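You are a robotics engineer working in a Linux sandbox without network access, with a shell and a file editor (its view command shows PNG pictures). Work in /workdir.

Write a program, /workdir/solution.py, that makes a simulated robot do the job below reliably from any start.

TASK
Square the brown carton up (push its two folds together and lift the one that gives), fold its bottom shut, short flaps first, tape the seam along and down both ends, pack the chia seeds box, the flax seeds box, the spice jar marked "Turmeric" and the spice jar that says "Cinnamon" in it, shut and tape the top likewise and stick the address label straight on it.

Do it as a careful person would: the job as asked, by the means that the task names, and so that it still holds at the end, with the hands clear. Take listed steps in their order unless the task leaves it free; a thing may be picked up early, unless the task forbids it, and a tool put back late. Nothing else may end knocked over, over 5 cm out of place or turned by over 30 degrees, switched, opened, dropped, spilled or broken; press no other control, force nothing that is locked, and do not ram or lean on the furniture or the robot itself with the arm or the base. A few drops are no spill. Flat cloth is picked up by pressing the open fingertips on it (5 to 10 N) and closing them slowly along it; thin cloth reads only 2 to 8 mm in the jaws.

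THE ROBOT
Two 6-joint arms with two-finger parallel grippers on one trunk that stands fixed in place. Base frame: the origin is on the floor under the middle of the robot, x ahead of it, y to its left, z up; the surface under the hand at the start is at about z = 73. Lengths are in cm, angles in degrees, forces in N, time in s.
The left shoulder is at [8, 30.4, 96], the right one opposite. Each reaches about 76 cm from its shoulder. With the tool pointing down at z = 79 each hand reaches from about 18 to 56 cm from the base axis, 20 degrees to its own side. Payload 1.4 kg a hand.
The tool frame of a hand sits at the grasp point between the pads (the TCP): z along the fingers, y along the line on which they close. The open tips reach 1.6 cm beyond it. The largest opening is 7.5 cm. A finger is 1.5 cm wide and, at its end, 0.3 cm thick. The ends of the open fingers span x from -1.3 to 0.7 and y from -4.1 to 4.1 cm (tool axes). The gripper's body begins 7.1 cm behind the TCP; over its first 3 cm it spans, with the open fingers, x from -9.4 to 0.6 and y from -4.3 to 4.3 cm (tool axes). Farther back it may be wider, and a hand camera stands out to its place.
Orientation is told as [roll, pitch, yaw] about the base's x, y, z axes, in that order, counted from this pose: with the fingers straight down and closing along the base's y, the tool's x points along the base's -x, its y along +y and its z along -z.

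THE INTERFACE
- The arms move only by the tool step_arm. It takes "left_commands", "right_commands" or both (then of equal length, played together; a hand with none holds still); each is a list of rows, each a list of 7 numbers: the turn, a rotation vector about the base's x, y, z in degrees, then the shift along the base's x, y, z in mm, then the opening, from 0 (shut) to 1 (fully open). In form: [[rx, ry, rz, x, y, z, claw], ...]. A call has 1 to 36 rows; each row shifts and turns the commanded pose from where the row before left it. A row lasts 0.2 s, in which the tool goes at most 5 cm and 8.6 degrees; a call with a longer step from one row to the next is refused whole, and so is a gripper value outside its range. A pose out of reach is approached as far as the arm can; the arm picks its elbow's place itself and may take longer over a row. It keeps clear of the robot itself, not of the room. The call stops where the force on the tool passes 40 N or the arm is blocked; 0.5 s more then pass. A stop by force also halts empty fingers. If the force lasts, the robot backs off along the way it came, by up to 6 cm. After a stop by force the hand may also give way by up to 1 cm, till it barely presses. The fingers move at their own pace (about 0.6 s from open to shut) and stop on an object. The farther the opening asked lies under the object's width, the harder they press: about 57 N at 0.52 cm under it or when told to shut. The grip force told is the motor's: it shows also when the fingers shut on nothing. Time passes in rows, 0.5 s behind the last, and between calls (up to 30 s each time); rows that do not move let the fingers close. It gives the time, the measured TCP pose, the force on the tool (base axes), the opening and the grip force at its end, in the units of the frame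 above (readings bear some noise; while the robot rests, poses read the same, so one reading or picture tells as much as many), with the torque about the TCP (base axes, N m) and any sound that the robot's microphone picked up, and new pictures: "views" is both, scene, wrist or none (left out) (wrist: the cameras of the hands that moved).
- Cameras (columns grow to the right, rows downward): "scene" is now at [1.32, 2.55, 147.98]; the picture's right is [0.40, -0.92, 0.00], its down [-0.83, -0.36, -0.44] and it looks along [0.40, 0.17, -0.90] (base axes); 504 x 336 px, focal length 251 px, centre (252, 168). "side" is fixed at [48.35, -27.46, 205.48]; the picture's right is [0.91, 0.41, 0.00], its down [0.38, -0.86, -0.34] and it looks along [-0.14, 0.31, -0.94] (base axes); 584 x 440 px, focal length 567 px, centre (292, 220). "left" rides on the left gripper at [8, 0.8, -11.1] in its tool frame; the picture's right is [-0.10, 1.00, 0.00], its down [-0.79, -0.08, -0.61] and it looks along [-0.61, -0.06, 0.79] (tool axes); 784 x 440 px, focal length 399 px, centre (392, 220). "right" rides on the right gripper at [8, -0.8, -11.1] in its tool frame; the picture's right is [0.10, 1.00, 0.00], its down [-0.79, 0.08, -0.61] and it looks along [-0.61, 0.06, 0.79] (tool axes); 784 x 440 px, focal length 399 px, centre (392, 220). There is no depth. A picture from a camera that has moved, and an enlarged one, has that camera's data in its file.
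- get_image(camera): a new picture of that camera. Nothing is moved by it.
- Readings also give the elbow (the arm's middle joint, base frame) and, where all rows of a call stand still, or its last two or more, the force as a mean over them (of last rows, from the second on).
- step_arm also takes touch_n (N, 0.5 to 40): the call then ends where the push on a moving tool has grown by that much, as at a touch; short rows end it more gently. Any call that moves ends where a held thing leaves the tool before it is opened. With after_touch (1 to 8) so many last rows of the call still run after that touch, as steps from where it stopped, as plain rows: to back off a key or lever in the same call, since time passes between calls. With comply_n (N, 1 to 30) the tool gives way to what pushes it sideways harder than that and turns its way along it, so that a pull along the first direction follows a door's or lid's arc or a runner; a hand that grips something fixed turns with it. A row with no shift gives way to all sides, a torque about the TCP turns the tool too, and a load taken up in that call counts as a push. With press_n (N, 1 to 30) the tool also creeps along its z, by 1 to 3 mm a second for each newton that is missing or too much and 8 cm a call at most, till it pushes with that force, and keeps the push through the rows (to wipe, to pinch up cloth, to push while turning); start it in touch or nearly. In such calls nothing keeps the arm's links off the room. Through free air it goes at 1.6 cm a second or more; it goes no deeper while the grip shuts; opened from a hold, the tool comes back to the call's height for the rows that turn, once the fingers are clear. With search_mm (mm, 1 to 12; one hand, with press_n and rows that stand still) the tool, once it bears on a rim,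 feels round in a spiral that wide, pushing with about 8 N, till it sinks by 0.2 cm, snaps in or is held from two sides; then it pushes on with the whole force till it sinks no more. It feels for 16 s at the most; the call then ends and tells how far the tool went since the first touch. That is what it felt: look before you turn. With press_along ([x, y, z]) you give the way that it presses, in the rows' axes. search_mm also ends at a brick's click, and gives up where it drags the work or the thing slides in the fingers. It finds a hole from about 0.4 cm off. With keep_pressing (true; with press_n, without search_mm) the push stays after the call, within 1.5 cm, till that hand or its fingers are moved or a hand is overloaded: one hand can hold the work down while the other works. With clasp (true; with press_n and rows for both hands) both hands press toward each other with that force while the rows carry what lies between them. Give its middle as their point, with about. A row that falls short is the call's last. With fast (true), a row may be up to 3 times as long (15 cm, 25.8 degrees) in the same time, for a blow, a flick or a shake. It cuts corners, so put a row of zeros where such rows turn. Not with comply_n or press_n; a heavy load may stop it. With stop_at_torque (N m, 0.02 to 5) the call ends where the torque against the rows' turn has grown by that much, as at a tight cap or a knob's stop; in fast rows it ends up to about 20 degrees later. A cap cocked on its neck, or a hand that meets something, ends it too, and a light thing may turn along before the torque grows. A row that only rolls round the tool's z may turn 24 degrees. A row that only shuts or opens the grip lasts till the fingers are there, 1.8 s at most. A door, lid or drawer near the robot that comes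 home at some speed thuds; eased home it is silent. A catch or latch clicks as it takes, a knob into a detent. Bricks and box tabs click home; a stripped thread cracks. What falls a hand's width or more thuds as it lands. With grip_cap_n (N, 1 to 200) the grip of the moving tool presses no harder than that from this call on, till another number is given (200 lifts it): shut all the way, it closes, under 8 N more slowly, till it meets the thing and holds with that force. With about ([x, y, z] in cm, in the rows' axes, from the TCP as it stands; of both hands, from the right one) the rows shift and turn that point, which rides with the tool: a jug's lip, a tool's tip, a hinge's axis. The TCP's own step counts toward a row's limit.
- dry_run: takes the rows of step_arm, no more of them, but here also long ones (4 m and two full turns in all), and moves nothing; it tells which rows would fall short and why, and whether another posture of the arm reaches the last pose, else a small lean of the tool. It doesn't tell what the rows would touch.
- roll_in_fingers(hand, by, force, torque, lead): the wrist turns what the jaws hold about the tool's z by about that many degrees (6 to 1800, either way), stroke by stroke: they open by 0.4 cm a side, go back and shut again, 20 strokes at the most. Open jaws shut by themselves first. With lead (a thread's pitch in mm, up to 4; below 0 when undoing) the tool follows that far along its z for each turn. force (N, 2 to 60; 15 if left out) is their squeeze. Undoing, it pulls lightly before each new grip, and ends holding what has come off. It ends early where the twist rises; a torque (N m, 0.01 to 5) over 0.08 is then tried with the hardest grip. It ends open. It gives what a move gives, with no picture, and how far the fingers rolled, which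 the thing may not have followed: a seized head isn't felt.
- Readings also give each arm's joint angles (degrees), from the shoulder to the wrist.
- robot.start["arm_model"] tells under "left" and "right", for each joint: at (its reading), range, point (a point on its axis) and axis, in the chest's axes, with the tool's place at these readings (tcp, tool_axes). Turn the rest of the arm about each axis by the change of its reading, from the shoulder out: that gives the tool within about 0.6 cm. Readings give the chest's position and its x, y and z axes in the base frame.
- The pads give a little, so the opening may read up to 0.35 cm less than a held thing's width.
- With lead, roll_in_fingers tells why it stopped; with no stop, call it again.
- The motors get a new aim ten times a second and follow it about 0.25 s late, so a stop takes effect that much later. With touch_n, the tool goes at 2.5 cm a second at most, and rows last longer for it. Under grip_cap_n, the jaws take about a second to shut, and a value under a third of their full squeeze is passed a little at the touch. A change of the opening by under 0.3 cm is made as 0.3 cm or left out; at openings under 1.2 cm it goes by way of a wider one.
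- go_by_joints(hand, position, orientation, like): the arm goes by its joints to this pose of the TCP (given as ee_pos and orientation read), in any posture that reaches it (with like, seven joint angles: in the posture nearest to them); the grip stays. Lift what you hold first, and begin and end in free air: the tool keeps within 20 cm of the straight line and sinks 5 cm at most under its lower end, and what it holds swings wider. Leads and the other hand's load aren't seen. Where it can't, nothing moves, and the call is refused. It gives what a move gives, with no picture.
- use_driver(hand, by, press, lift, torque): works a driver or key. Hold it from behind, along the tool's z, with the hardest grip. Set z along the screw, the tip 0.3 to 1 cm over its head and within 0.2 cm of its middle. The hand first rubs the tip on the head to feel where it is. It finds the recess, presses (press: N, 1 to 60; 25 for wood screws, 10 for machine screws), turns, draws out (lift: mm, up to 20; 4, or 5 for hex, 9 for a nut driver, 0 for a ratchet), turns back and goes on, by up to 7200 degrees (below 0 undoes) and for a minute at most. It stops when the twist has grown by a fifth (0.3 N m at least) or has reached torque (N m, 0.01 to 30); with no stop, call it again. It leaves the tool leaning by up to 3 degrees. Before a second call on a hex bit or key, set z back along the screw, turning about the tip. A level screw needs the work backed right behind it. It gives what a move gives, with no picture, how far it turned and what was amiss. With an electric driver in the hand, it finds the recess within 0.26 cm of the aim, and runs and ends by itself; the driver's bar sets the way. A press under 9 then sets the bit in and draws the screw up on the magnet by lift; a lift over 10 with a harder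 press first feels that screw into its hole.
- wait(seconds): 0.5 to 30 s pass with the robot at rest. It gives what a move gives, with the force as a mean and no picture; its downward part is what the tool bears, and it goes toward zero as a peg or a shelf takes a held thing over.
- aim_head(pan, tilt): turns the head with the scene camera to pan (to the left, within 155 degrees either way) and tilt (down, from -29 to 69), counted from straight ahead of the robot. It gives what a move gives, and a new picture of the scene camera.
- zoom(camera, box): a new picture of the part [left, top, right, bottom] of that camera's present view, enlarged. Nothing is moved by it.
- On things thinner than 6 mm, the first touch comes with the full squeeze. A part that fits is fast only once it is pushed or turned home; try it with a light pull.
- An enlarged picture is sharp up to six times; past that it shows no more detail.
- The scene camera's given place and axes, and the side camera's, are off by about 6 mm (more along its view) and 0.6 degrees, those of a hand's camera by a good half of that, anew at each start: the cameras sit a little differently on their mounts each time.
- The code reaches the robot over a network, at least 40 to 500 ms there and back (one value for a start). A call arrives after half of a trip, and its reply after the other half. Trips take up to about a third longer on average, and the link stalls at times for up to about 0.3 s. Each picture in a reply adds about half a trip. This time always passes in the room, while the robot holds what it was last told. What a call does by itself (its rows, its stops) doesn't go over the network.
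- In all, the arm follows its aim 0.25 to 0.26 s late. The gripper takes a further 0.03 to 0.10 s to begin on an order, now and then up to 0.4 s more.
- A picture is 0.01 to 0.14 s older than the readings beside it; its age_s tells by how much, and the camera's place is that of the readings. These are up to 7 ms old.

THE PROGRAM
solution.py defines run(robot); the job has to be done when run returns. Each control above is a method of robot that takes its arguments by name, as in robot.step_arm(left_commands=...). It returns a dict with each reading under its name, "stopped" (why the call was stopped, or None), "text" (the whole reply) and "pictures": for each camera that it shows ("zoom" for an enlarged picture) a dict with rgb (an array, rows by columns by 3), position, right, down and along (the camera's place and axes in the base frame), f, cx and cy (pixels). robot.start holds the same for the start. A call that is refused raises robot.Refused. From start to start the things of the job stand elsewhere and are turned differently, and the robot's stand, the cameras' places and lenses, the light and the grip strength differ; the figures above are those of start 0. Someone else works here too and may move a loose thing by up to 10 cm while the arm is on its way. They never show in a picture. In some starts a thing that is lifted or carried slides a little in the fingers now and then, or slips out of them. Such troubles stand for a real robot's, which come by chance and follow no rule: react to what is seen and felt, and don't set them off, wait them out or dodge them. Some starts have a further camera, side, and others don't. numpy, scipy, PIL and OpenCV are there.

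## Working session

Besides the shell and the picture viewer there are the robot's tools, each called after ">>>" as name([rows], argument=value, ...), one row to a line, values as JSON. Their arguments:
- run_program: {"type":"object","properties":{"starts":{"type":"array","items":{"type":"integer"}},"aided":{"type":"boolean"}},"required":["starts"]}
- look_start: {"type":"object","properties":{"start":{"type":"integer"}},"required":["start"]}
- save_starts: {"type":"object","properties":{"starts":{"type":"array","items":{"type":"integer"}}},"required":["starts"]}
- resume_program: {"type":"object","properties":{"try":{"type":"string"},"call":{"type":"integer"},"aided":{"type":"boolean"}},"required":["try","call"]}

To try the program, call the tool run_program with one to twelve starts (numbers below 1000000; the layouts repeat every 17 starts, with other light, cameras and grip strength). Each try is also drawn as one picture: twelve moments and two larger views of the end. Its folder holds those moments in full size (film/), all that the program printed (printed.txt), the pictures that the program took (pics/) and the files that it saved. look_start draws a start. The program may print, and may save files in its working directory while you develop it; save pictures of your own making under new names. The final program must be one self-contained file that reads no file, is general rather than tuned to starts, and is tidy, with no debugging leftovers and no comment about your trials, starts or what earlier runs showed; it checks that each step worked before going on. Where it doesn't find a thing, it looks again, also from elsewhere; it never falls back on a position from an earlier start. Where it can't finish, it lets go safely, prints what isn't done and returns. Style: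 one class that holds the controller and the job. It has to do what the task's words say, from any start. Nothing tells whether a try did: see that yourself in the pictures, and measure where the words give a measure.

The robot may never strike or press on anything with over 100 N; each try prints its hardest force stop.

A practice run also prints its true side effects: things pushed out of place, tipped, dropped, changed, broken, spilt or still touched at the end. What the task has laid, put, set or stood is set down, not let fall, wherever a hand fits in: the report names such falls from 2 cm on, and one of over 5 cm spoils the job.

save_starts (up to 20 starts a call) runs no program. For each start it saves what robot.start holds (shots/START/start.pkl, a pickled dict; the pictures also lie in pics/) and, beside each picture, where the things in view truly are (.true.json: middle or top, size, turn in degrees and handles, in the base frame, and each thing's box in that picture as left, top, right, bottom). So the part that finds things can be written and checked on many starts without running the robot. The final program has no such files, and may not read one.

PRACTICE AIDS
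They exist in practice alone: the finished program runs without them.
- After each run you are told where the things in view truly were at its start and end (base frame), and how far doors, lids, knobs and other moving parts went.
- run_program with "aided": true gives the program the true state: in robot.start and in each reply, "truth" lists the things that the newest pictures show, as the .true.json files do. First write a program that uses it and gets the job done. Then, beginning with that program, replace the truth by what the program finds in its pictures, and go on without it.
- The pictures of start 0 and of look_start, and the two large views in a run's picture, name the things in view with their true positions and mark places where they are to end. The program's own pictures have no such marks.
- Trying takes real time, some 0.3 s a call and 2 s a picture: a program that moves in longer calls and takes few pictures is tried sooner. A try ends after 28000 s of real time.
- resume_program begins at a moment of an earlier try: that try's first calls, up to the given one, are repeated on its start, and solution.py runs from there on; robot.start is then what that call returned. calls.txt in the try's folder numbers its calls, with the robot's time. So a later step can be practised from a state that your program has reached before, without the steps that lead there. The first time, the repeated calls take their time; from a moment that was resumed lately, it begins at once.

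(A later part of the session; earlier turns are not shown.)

View /workdir/view/a.png

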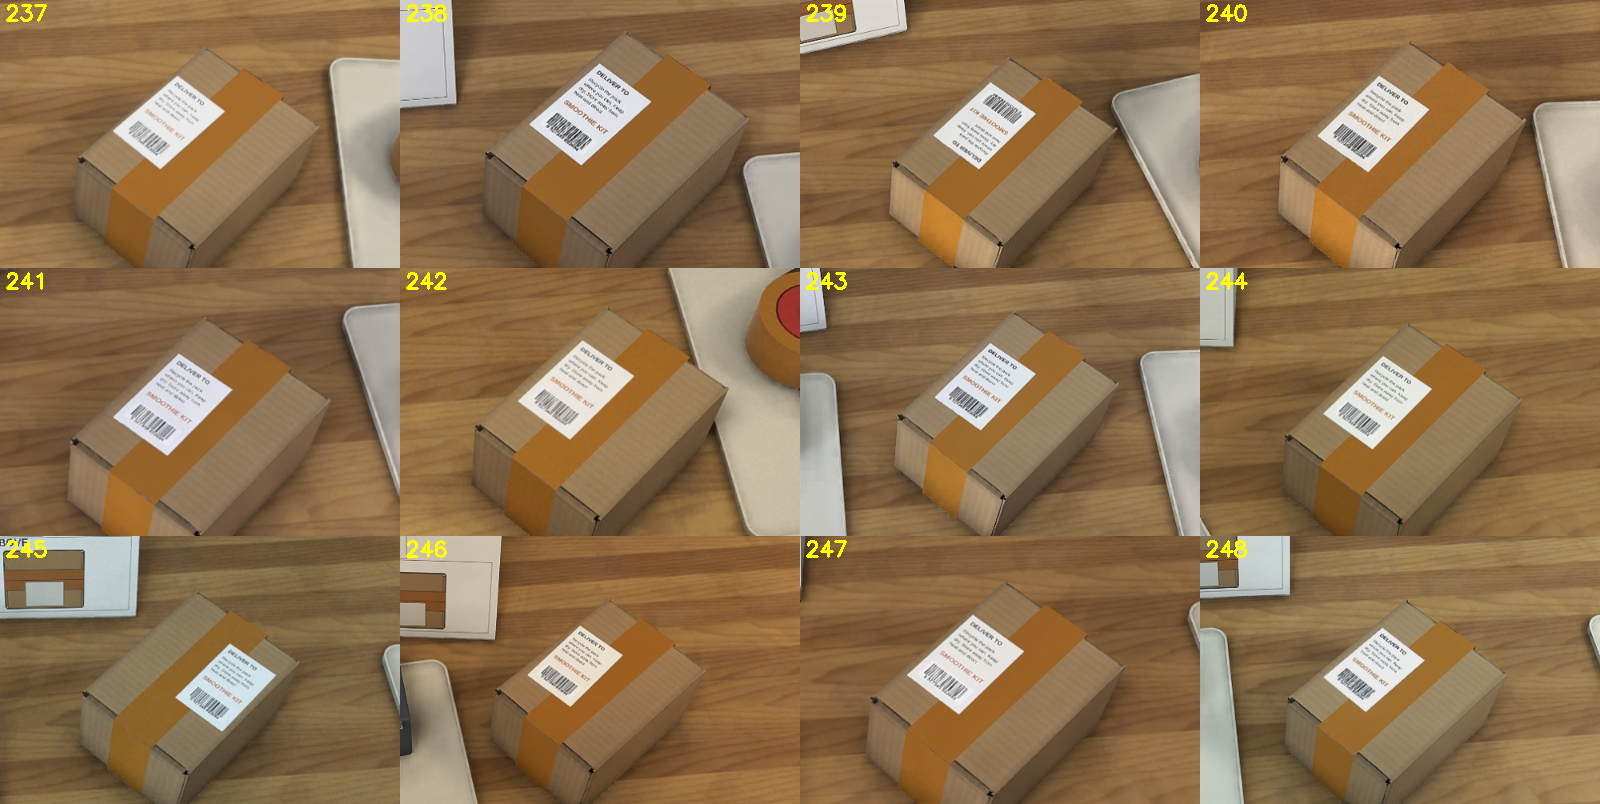

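```bash
cd /workdir; tail -12 runs/142_start242/log.txt | cut -c1-160; cat src/j_gun.py; sed -n 1,60p src/l_label.py
```

```text
   twist 0.77
[558] 15sticlabeon t=1707 real=1756 cpu=98
   confirm tape gun 0.73 301
[566] STOP ["right joints allow a turn about the tool's z of: [190.0, -50.0]", 'stopped in row 1 (right hand): the held thing left the tool; the commanded pose 
   right now [-31.3, 44.4, 0.0, 73.2, 49.9, 62.8, -67.0] F [-0.6, 0.5, 0.6]
[567] in ['return_gun', 'lay_gun', 'travel', 'move', 'follow', 'send', 'send']
   TROUBLE an arm was stopped: stopped in row 1 (right hand): the held thing left the tool; the commanded pose is now the measured one
  SEARCH q=1.19 at [ 47.2 -18.7  78.2] yaw -48.4 skew 90 up [90. 90. 90. 90.] [580]  
   confirm tape gun 0.71 301
[594] 16puttapegunback t=1778 real=1815 cpu=107
[594] 17takehandaway t=1778 real=1815 cpu=107
The carton is packed, taped and labelled.

    # ------------------------------------------------------------ the tape gun

    def look_for_gun(self):
        points = corners(slab(self.solids['trays'][1][0], (46, 46, 4)))
        self.clear_view(np.concatenate([corners(solid) for solid in self.solids['tape gun']]))
        picture = self.look(points)
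        self.take_tone_of_wood(picture)
        self.search(self.find_gun, picture, self.solids['trays'][1][0][:3, 3])

    def gun_ways(self, places, camera_side):
        """For places (x, y, yaw) of the lying gun and for several grips: poses over the handle and at it, and a rating."""
        lean, place = ([TAPING_LEAN], [-5.8]) if camera_side > 0 else grid([28, 40, 15, 0, -10], [-7.3])
        grips = gun_grip(camera_side, np.array(lean), np.array(place))
        frames = standing(*np.transpose(places), GUN_LEVEL)[:, None] @ grips
        ways = shift([8 * Z, 3 * Z, 0 * Z]) @ frames[:, :, None]
        rating = self.rate('right', ways.reshape(-1, 3, 4, 4), self.obstacles(['tape gun']), opening=5, tips=4)
        return ways, rating.reshape(ways.shape[:2]), grips

    def take_gun(self, camera_side):
        """Takes the gun by its handle and lifts it, with the hand's camera towards its nose (1) or away (-1)."""
        place = self.things['tape gun']
        (ways,), (rating,), grips = self.gun_ways([place], camera_side)
        index = self.best('take the tape gun', rating)
        way = ways[index]
        self.travel('right', way[0], 5, hold=0)
        self.confirm('tape gun', self.solids['tape gun'], lambda change: gun_model(change @ standing(*place, GUN_LEVEL)))
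        self.move('right', *way[1:], step=1, hold=2)
        self.grip('right', 0, hold=6, grip_cap_n=200)
        if not 1.6 < self.width('right') < 2.8:
            self.grip('right', 5)
            self.move('right', way[0])
            raise Trouble('did not get hold of the tape gun')
        grip = np.linalg.inv(standing(*place, GUN_LEVEL)) @ self.hand_pose('right')
        grip[1, 3] = grips[index][1, 3]
        self.load['right'] = gun_load(grip)
        self.solids['tape gun'] = []
        self.move('right', way[1], way[0], step=1.2)

    def measure_gun(self):
        """Corrects how the gun sits in the hand, from the head's view of it."""
        held, hand = self.load['right']['frame'], self.hand_pose('right')
        picture = self.look(np.concatenate([corners(solid) for solid in gun_solids(hand @ held)]))

        def changed(values):
            return shift(values[:3]) @ pose(spin(values[3:])) @ held

        guesses = [(0, 0, 0, 0, angle, 0) for angle in (0, -6, 6, -14, 14)]
        values, quality = fit_best([picture], lambda v: gun_model(hand @ changed(v)), guesses, (.5, .3, .3, 1.2, 4, 1.2), keep=2)
        self.note('gun', values, quality)
        if quality < .1:
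            raise Trouble('the tape gun is not in the hand as it should be')
        self.load['right'] = gun_load(np.linalg.inv(changed(values)))

    def lay_gun(self, place):
        """Lays the held gun down at a place (x, y, yaw)."""
        frame = standing(*place, GUN_LEVEL)
        down = frame @ np.linalg.inv(self.load['right']['frame'])
        self.travel('right', shift(6 * Z) @ down, hold=0)
        self.move('right', shift(1.5 * Z) @ down, shift(-.3 * Z) @ down, step=.7, hold=2)
        self.load['right'] = None
        self.move('right', down)
        self.grip('right', 5)
        self.things['tape gun'], self.solids['tape gun'] = np.array(place), gun_solids(frame)
        self.move('right', shift(8 * Z) @ down, hold=0)

    def handy_gun_place(self):
        """A place on the gun's tray at which the wrist can take it with its camera either way, also if it is a little off."""
        x, y = self.solids['trays'][1][0][:2, 3]
        places = np.column_stack(grid(x + np.array([-5, -2.5, 0, 2.5]), y + np.array([-2, 0]), np.arange(0, 70, 5)))
        rating = np.min([self.gun_ways(places + error, side)[1].max(1) for side in (1, -1)
                         for error in ((1, -1, 3), (-1, 1, -3))], 0)
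        return places[self.best('turn the tape gun', rating, np.linalg.norm((places - (x, y, 0)) * (.05, .05, .01), axis=1))]

    def fetch_gun(self):
        """Takes the gun for taping; as it first lies, it has to be turned on its tray for that."""
        self.look_for_gun()
        if self.gun_rest is None:
            self.gun_home, self.gun_rest = self.things['tape gun'], self.handy_gun_place()
        if self.gun_ways([self.things['tape gun']], 1)[1].max() < .3:
            self.take_gun(-1)
            self.lay_gun(self.gun_rest)
            self.look_for_gun()
        self.take_gun(1)

    def return_gun(self):
        """Puts the gun back as it lay."""
        for _ in range(3):
            self.look_for_gun()
            apart = self.things['tape gun'] - self.gun_home
            if np.linalg.norm(apart[:2]) < 2 and abs(wrap(apart[2])) < 12:
                return
            self.take_gun(-1)
            self.lay_gun(self.gun_home)
        raise Trouble('the tape gun does not lie as it did')

    # ------------------------------------------------------------ the label

    @staticmethod
    def laying_way(label, grip):
        """Poses in which a hand brings the label down to a pose, and then draws out from under it."""
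        down, end = label @ grip, label[..., :3, 0] * (1, 1, 0)
        return np.stack([shift(3 * Z) @ down, down, shift(2.5 * end) @ down @ shift(-Z),
                         shift(3 * end + 3 * Z) @ down @ shift(-2 * Z)], -3)

    def label_plans(self, hand):
        """Ways in which a hand pinches the label's free end, peels it off and lays it along the seam."""
        heading, side, aside = grid(np.arange(-90, 91, 15), [1, -1], [-1.9, 0, 1.9])
        level = -np.column_stack([cos(heading), sin(heading), 0 * heading])
        pads = np.column_stack([3.65 + 0 * aside, aside, 0 * aside])
        deep = np.minimum(.85 / (cos(heading) + 1e-9), (2.9 - aside * np.sign(heading)) / (abs(sin(heading)) + 1e-9)) < 1.75
        level, pads, side = level[deep], pads[deep], side[deep]
        grips = tool(level, side[:, None] * np.cross(Z, level), pads + .7 * level)
        label = self.place_of('label') @ shift(FEEDER_HEIGHT * Z)
        nose = -LABEL_SIZE[0] / 2 * X
        peeled = label @ shift(np.outer([0, 0, 0, 4], Z)) @ turn(Y, [0, -12, -25, -25], nose)
        along, across, tilt = grid([-3, -1.5, 0, 1.5, 3], [3.1, -3.1], [10, 15, 20, 27])
        places = carton_top(self.carton) @ standing(along, across, 90 + 90 * SIDE[hand], 0)
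        laid = places @ turn(Y, -tilt, nose)
        laying = np.array([self.rate(hand, self.laying_way(laid, grip), self.obstacles(), opening=1.2, tips=2, other=())
                           for grip in grips])
        laying_cost = tilt / 60 + abs(along) / 15
        plans = []
        for grip, ahead, pad, rating in zip(grips, level, pads, laying):
            last = np.argmax(np.minimum(rating, .7) - laying_cost)
            for pitch in 0, 10, 20, 30:
                pitched = shift(pad) @ turn(np.cross(Z, ahead), pitch) @ shift(-pad) @ grip
                take = np.concatenate([label @ shift(np.outer([-4, -2], ahead)) @ pitched, peeled @ pitched])
                taking, = self.rate(hand, take[None], self.obstacles(), opening=np.r_[2.2, 2.2, 2.2, 0, 0, 0], tips=4, other=())
                plans.append({'rating': min(taking, rating[last], .7), 'hand': hand, 'grip': grip, 'take': take, 'place': places[last],
                              'laid': laid[last], 'cost': laying_cost[last] + pitch / 60 + (1 + ahead[0]) / 5 + abs(pad[1]) / 20
                              - SIDE[hand] / 8})
        return plans

    def peel_label(self, plan):
        hand = plan['hand']
        self.park(OTHER[hand])
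        self.travel(hand, plan['take'][0], 2.2, hold=2)
        moved_by = self.check_thing('label', hand)
        take = shift(moved_by * (np.linalg.norm(moved_by) > 1.6)) @ plan['take']
        take = take @ self.steer(hand, take[:3])
        self.move(hand, take[2], opening=0, hold=6, grip_cap_n=200)
        self.move(hand, *take[3:], step=.5)
        self.load[hand], self.label_plan = label_load(plan['grip']), plan

    def measure_label(self, hand):
        """Corrects how the label sits in the fingers, from the head's view of it."""
        frame = self.hand_pose(hand) @ self.load[hand]['frame']
        picture = self.look(corners(slab(frame, (14, 11, 1))), 5)
        values, quality = fit_best([picture], lambda v: label_model(frame @ standing(*v[:3], 0), v[3]),
                                   [(0, 0, yaw, 1) for yaw in (0, -12, 12)], (.4, .4, 5, .5), keep=2, blurs=(.5, .25, .12, .06))
        self.note('label', values, quality)
        if quality < .27:
            self.load[hand] = self.label_plan = None
            raise Trouble('the label is not in the fingers')
```

View /workdir/runs/142_start242/film.png

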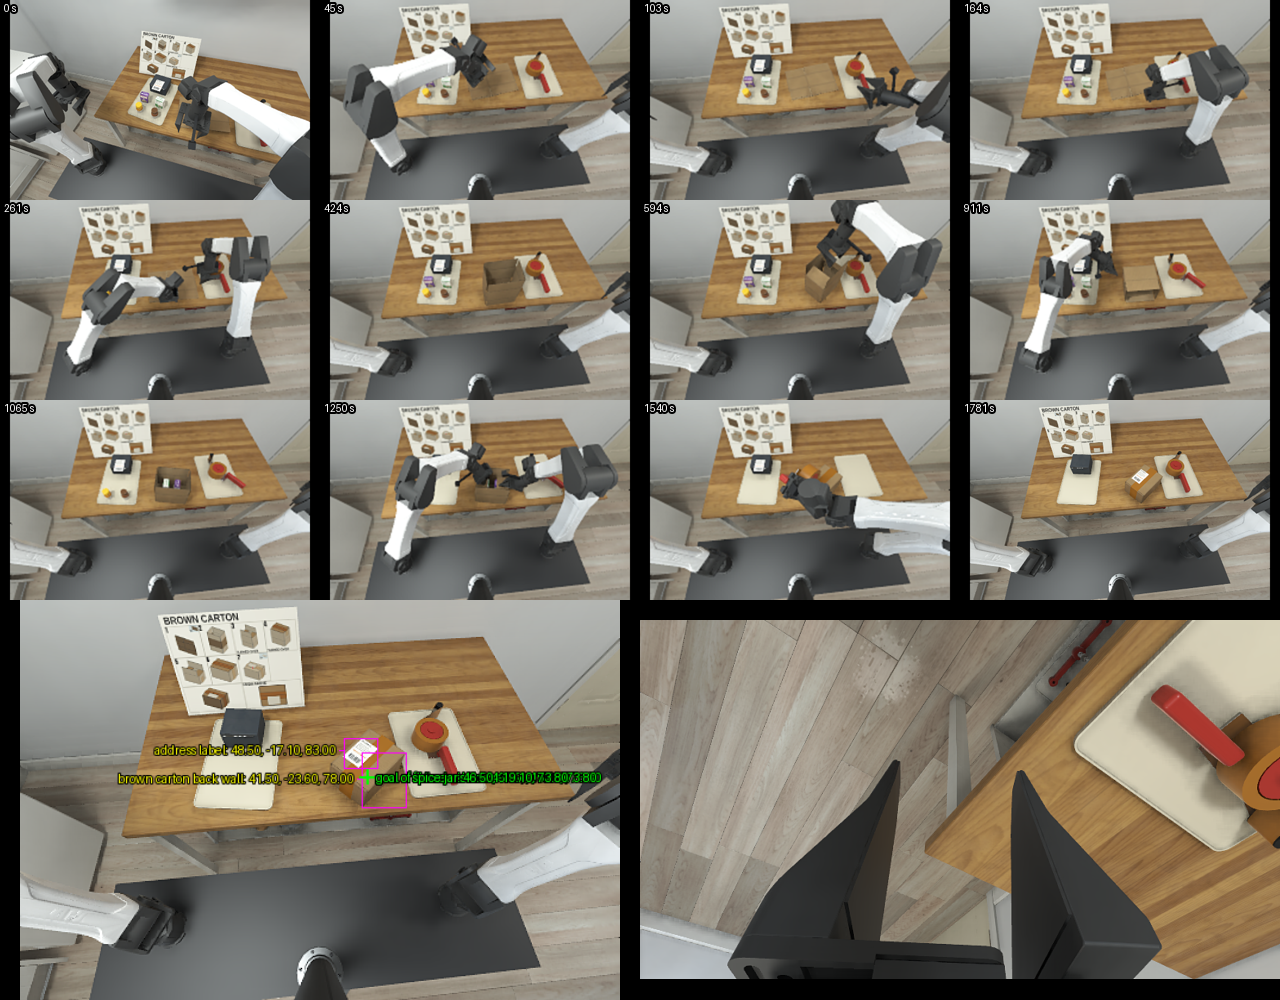

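```bash
cd /workdir && ./build && python3 tools/lint.py && python3 -m pyflakes solution.py 2>&1 | head; sed -n 1,48p solution.py; grep -n -i "#.*\(start\|trial\|run\|earlier\|debug\)\|open(\|pickle\|truth\|self\.note(" solution.py | head; tail -5 solution.py; awk 'length>130{print FILENAME": "FNR": "length}' solution.py; cp solution.py /tmp/final_143.py
```

```text
lines 2782 over 120: 86 over 130: 7 over 140: 0
['print(']
python3.13: No module named pyflakes
"""Squares up a flat carton, tapes its bottom, packs it, tapes its top and labels it.

Lengths are in cm, angles in degrees and forces in N. Poses are 4 x 4 matrices in the base frame.
"""
import contextlib
import itertools
import math
import re

import cv2
import numpy as np
from scipy.optimize import least_squares
from scipy.spatial.transform import Rotation

X, Y, Z = np.eye(3)
SIDE = {'left': 1, 'right': -1}
OTHER = {'left': 'right', 'right': 'left'}
TABLE = 73.0

# ---------------------------------------------------------------- the arms

LOWER = np.array([-148., -88, 2, -88, 2, -118])
UPPER = np.array([173., 118, 175, 88, 178, 118])
STIFFNESS = np.array([80., 80, 80, 10, 10, 10]) * 100 * math.pi / 180  # N cm per degree
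DOWN = np.diag([-1., 1, -1])
FULL_OPENING = 7.5
TIP = 1.6  # from the TCP to the fingers' ends
HAND_EYE, HAND_GAZE = (8, 0, -11), np.array([-.447, 0, .894])  # a hand's camera and the middle of its view past the fingers

# Balls that fill a finger (x, z, radius; the tip first) and the rest of a hand (x, y, z, radius).
FINGER_BALLS = np.array([
    (-.55, 1.45, .15), (.45, 1.45, .15), (-1.6, .3, .3), (.3, .3, .35), (-2.6, -.9, .45), (.1, -.9, .5),
    (-3.7, -2.1, .6), (-.2, -2.3, .8), (-4.9, -3.4, .8), (-.7, -4.2, 1.3), (-6.6, -5.1, 1.), (-.8, -5.8, 1.4),
    (-8.4, -6.2, 1.1), (-3.4, -4.8, 1.4), (-5.3, -5.7, 1.4)])
HAND_BALLS = np.array(
    [(x, y, -7.4, 1.3) for x in (-8.1, -5.6, -3.2, -.7) for y in (-3, 0, 3)]
    + [(-4.4, 0, -11, 3.), (-4.4, 0, -14, 3.), (-8, 0, -10, 1.6)]
    + [(x, 0, -12.3, .6) for x in (0, 2, 4, 6)] + [(8.6, 0, -12, 1.9)])
# The radii of the balls along an arm from wrist to shoulder, and how much more room the controller keeps between arms.
LINK_RADII = np.array([3.6, 4, 4.2, 4.2, 4.2, 4.2, 4.4, 4.8, 5.5, 4.6, 4.6, 4.8, 6.5])
LINK_MARGINS = np.array([0, 1, 1.2, 1.2, 1, 1.5, 2.8, 2.4, 2, .5, 0, 0, 0])


class Trouble(Exception):
    """A step did not work out."""


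def unit(v):
        print('The carton is packed, taped and labelled.')


def run(robot):
    CartonPacker(robot).do_job()
solution.py: 1401: 131
solution.py: 1815: 131
solution.py: 1821: 132
solution.py: 1877: 137
solution.py: 2245: 133
solution.py: 2390: 135
solution.py: 2570: 135
```

```bash
cd /workdir && awk 'length>130 && !/self\.note\(/{print FILENAME":"FNR": "$0; getline; print "   next: "$0}' src/*.py
```

```text
src/f_survey.py:97:         for solid in picture['solids'] + [box(self.carton['frame'], (-10, -7, -12), (10, 7, 12))] * bool(self.carton['skew'] > 50):
   next:             likeness[box_distance(points - Z, solid) < 1] = -1
src/h_carry.py:16:         lean, swing, roll, lag, turned = grid([30, 42, 54, 66], [15, 35, 55, 75], np.arange(0, 360, 30), [0, .4], [90, 75, 60, 45])
   next:         ways, other = {}, ()
src/h_carry.py:22:             headings = turn(Z, yaws - np.outer(lag, yaws - yaws[-1])) @ turn(X, swing[:, None] - np.minimum(tilts, turned[:, None]))
   next:             cost = abs(lean - 45) / 50 + abs(swing - 45) / 150 + lag / 2 + np.interp(turned, (45, 60, 90), (.8, .2, 0))
src/h_carry.py:78:         rating[hopeful] = np.minimum(rating[hopeful], self.rate(hand, ways[hopeful], panels, opening=openings, tips=4, other=()) + brush)
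   next:         return ways, rating, place[free], depth[free], lean[free]
src/j_tape.py:50:                                   lambda k: {'left': [pushing(ways[k, 1], -16 * Z)] * len(gun_way) + [ways[k, 0]], 'right': gun_way},
   next:                                   opening=0, tips=4, other=self.gun_sweep(gun_way))
src/k_pack.py:36:         lowering = np.minimum(lowering, self.rate(hand, lowered[:, -1:] @ grip, self.solids['table'] + self.solids['trays'], other=()))
   next:         upside_down = turns / 400 * (size == JAR_SIZES[1])
src/l_label.py:35:                 plans.append({'rating': min(taking, rating[last], .7), 'hand': hand, 'grip': grip, 'take': take, 'place': places[last],
   next:                               'laid': laid[last], 'cost': laying_cost[last] + pitch / 60 + (1 + ahead[0]) / 5 + abs(pad[1]) / 20
```

```bash
cd /workdir && cat > /tmp/e.py <<'EOF'
from tools.ed import sub
sub('src/f_survey.py', """        for solid in picture['solids'] + [box(self.carton['frame'], (-10, -7, -12), (10, 7, 12))] * bool(self.carton['skew'] > 50):
""", """        carton = [box(self.carton['frame'], (-10, -7, -12), (10, 7, 12))] if self.carton['skew'] > 50 else []
        for solid in picture['solids'] + carton:
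""")
sub('src/h_carry.py', """np.arange(0, 360, 30), [0, .4], [90, 75, 60, 45])""", """np.arange(0, 360, 30), [0, .4],
                                              [90, 75, 60, 45])""")
sub('src/h_carry.py', """            headings = turn(Z, yaws - np.outer(lag, yaws - yaws[-1])) @ turn(X, swing[:, None] - np.minimum(tilts, turned[:, None]))
""", """            headings = (turn(Z, yaws - np.outer(lag, yaws - yaws[-1]))
                        @ turn(X, swing[:, None] - np.minimum(tilts, turned[:, None])))
""")
sub('src/h_carry.py', """np.minimum(rating[hopeful], self.rate(hand, ways[hopeful], panels,""", """np.minimum(rating[hopeful],
                                     self.rate(hand, ways[hopeful], panels,""")
sub('src/j_tape.py', """        above, down = self.choose('steady the carton', 'left', ways, self.obstacles(), cost,
                                  lambda k: {'left': [pushing(ways[k, 1], -16 * Z)] * len(gun_way) + [ways[k, 0]], 'right': gun_way},
""", """
        def both_ways(index):
            return {'left': [pushing(ways[index, 1], -16 * Z)] * len(gun_way) + [ways[index, 0]], 'right': gun_way}

        above, down = self.choose('steady the carton', 'left', ways, self.obstacles(), cost, both_ways,
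""")
sub('src/k_pack.py', """        lowering = np.minimum(lowering, self.rate(hand, lowered[:, -1:] @ grip, self.solids['table'] + self.solids['trays'], other=()))
""", """        ground = self.solids['table'] + self.solids['trays']
        lowering = np.minimum(lowering, self.rate(hand, lowered[:, -1:] @ grip, ground, other=()))
""")
sub('src/l_label.py', """                plans.append({'rating': min(taking, rating[last], .7), 'hand': hand, 'grip': grip, 'take': take, 'place': places[last],
                              'laid': laid[last], 'cost': laying_cost[last] + pitch / 60 + (1 + ahead[0]) / 5 + abs(pad[1]) / 20
                              - SIDE[hand] / 8})
""", """                cost = laying_cost[last] + pitch / 60 + (1 + ahead[0]) / 5 + abs(pad[1]) / 20 - SIDE[hand] / 8
                plans.append({'rating': min(taking, rating[last], .7), 'cost': cost, 'hand': hand, 'grip': grip,
                              'take': take, 'place': places[last], 'laid': laid[last]})
""")
EOF
PYTHONPATH=. python3 /tmp/e.py && sed -n 84,104p src/f_survey.py && ./build dev/allm.py && python3 tools/mock3.py dev/allm.py 0 3 | cut -c1-100 && ./build && python3 tools/lint.py && cp solution.py /tmp/final_143.py && md5sum solution.py
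```

```text
        last = self.things.get(name, middle)[:2]
        points = table_grid(np.minimum(middle - 28, last - 11), np.maximum(middle + 28, last + 11), .5, level)
        off_tray = box_distance(points * (1, 1, 0) + TABLE * Z, tray)
        image = cv2.GaussianBlur(top_view(picture, points), (0, 0), 1.4)
        bare_tray = (off_tray < .1) & (abs(self.paleness(image) - 1) < .3)
        if not bare_tray.any():
            return []
        washed_out = np.outer([1, .8, .6], THINGS[name][0])[:, None, None] + np.median(image[bare_tray], 0)
        likeness = -.5 * np.nan_to_num(np.linalg.norm((image - washed_out) * (.4, 1, 2), axis=-1).min(0), nan=1)
        near = np.linalg.norm(points[..., :2] - last, axis=-1) < 11
        likeness[~near & ((off_tray > 6) | fallen(size))] = -1
        if name in self.dropped:
            likeness[near] = np.maximum(likeness[near], -.12)
        carton = [box(self.carton['frame'], (-10, -7, -12), (10, 7, 12))] if self.carton['skew'] > 50 else []
        for solid in picture['solids'] + carton:
            likeness[box_distance(points - Z, solid) < 1] = -1
        points, likeness = points[likeness > -.3], likeness[likeness > -.3]
        if not len(points):
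            return []
        period = 180 if size in PACKET_SIZES else 15 if size == JAR_SIZES[0] else 360
        yaws, model, found = np.arange(0, period, 15), self.model_of(name, middle, size), []
The carton is packed, taped and labelled.
0 mock ok t=1213 cpu=24
The carton is packed, taped and labelled.
3 mock ok t=1487 cpu=31
lines 2790 over 120: 78 over 130: 0 over 140: 0
['print(']
ae4cbe49f2c65e398488b3d8fdb18e45  solution.py
```

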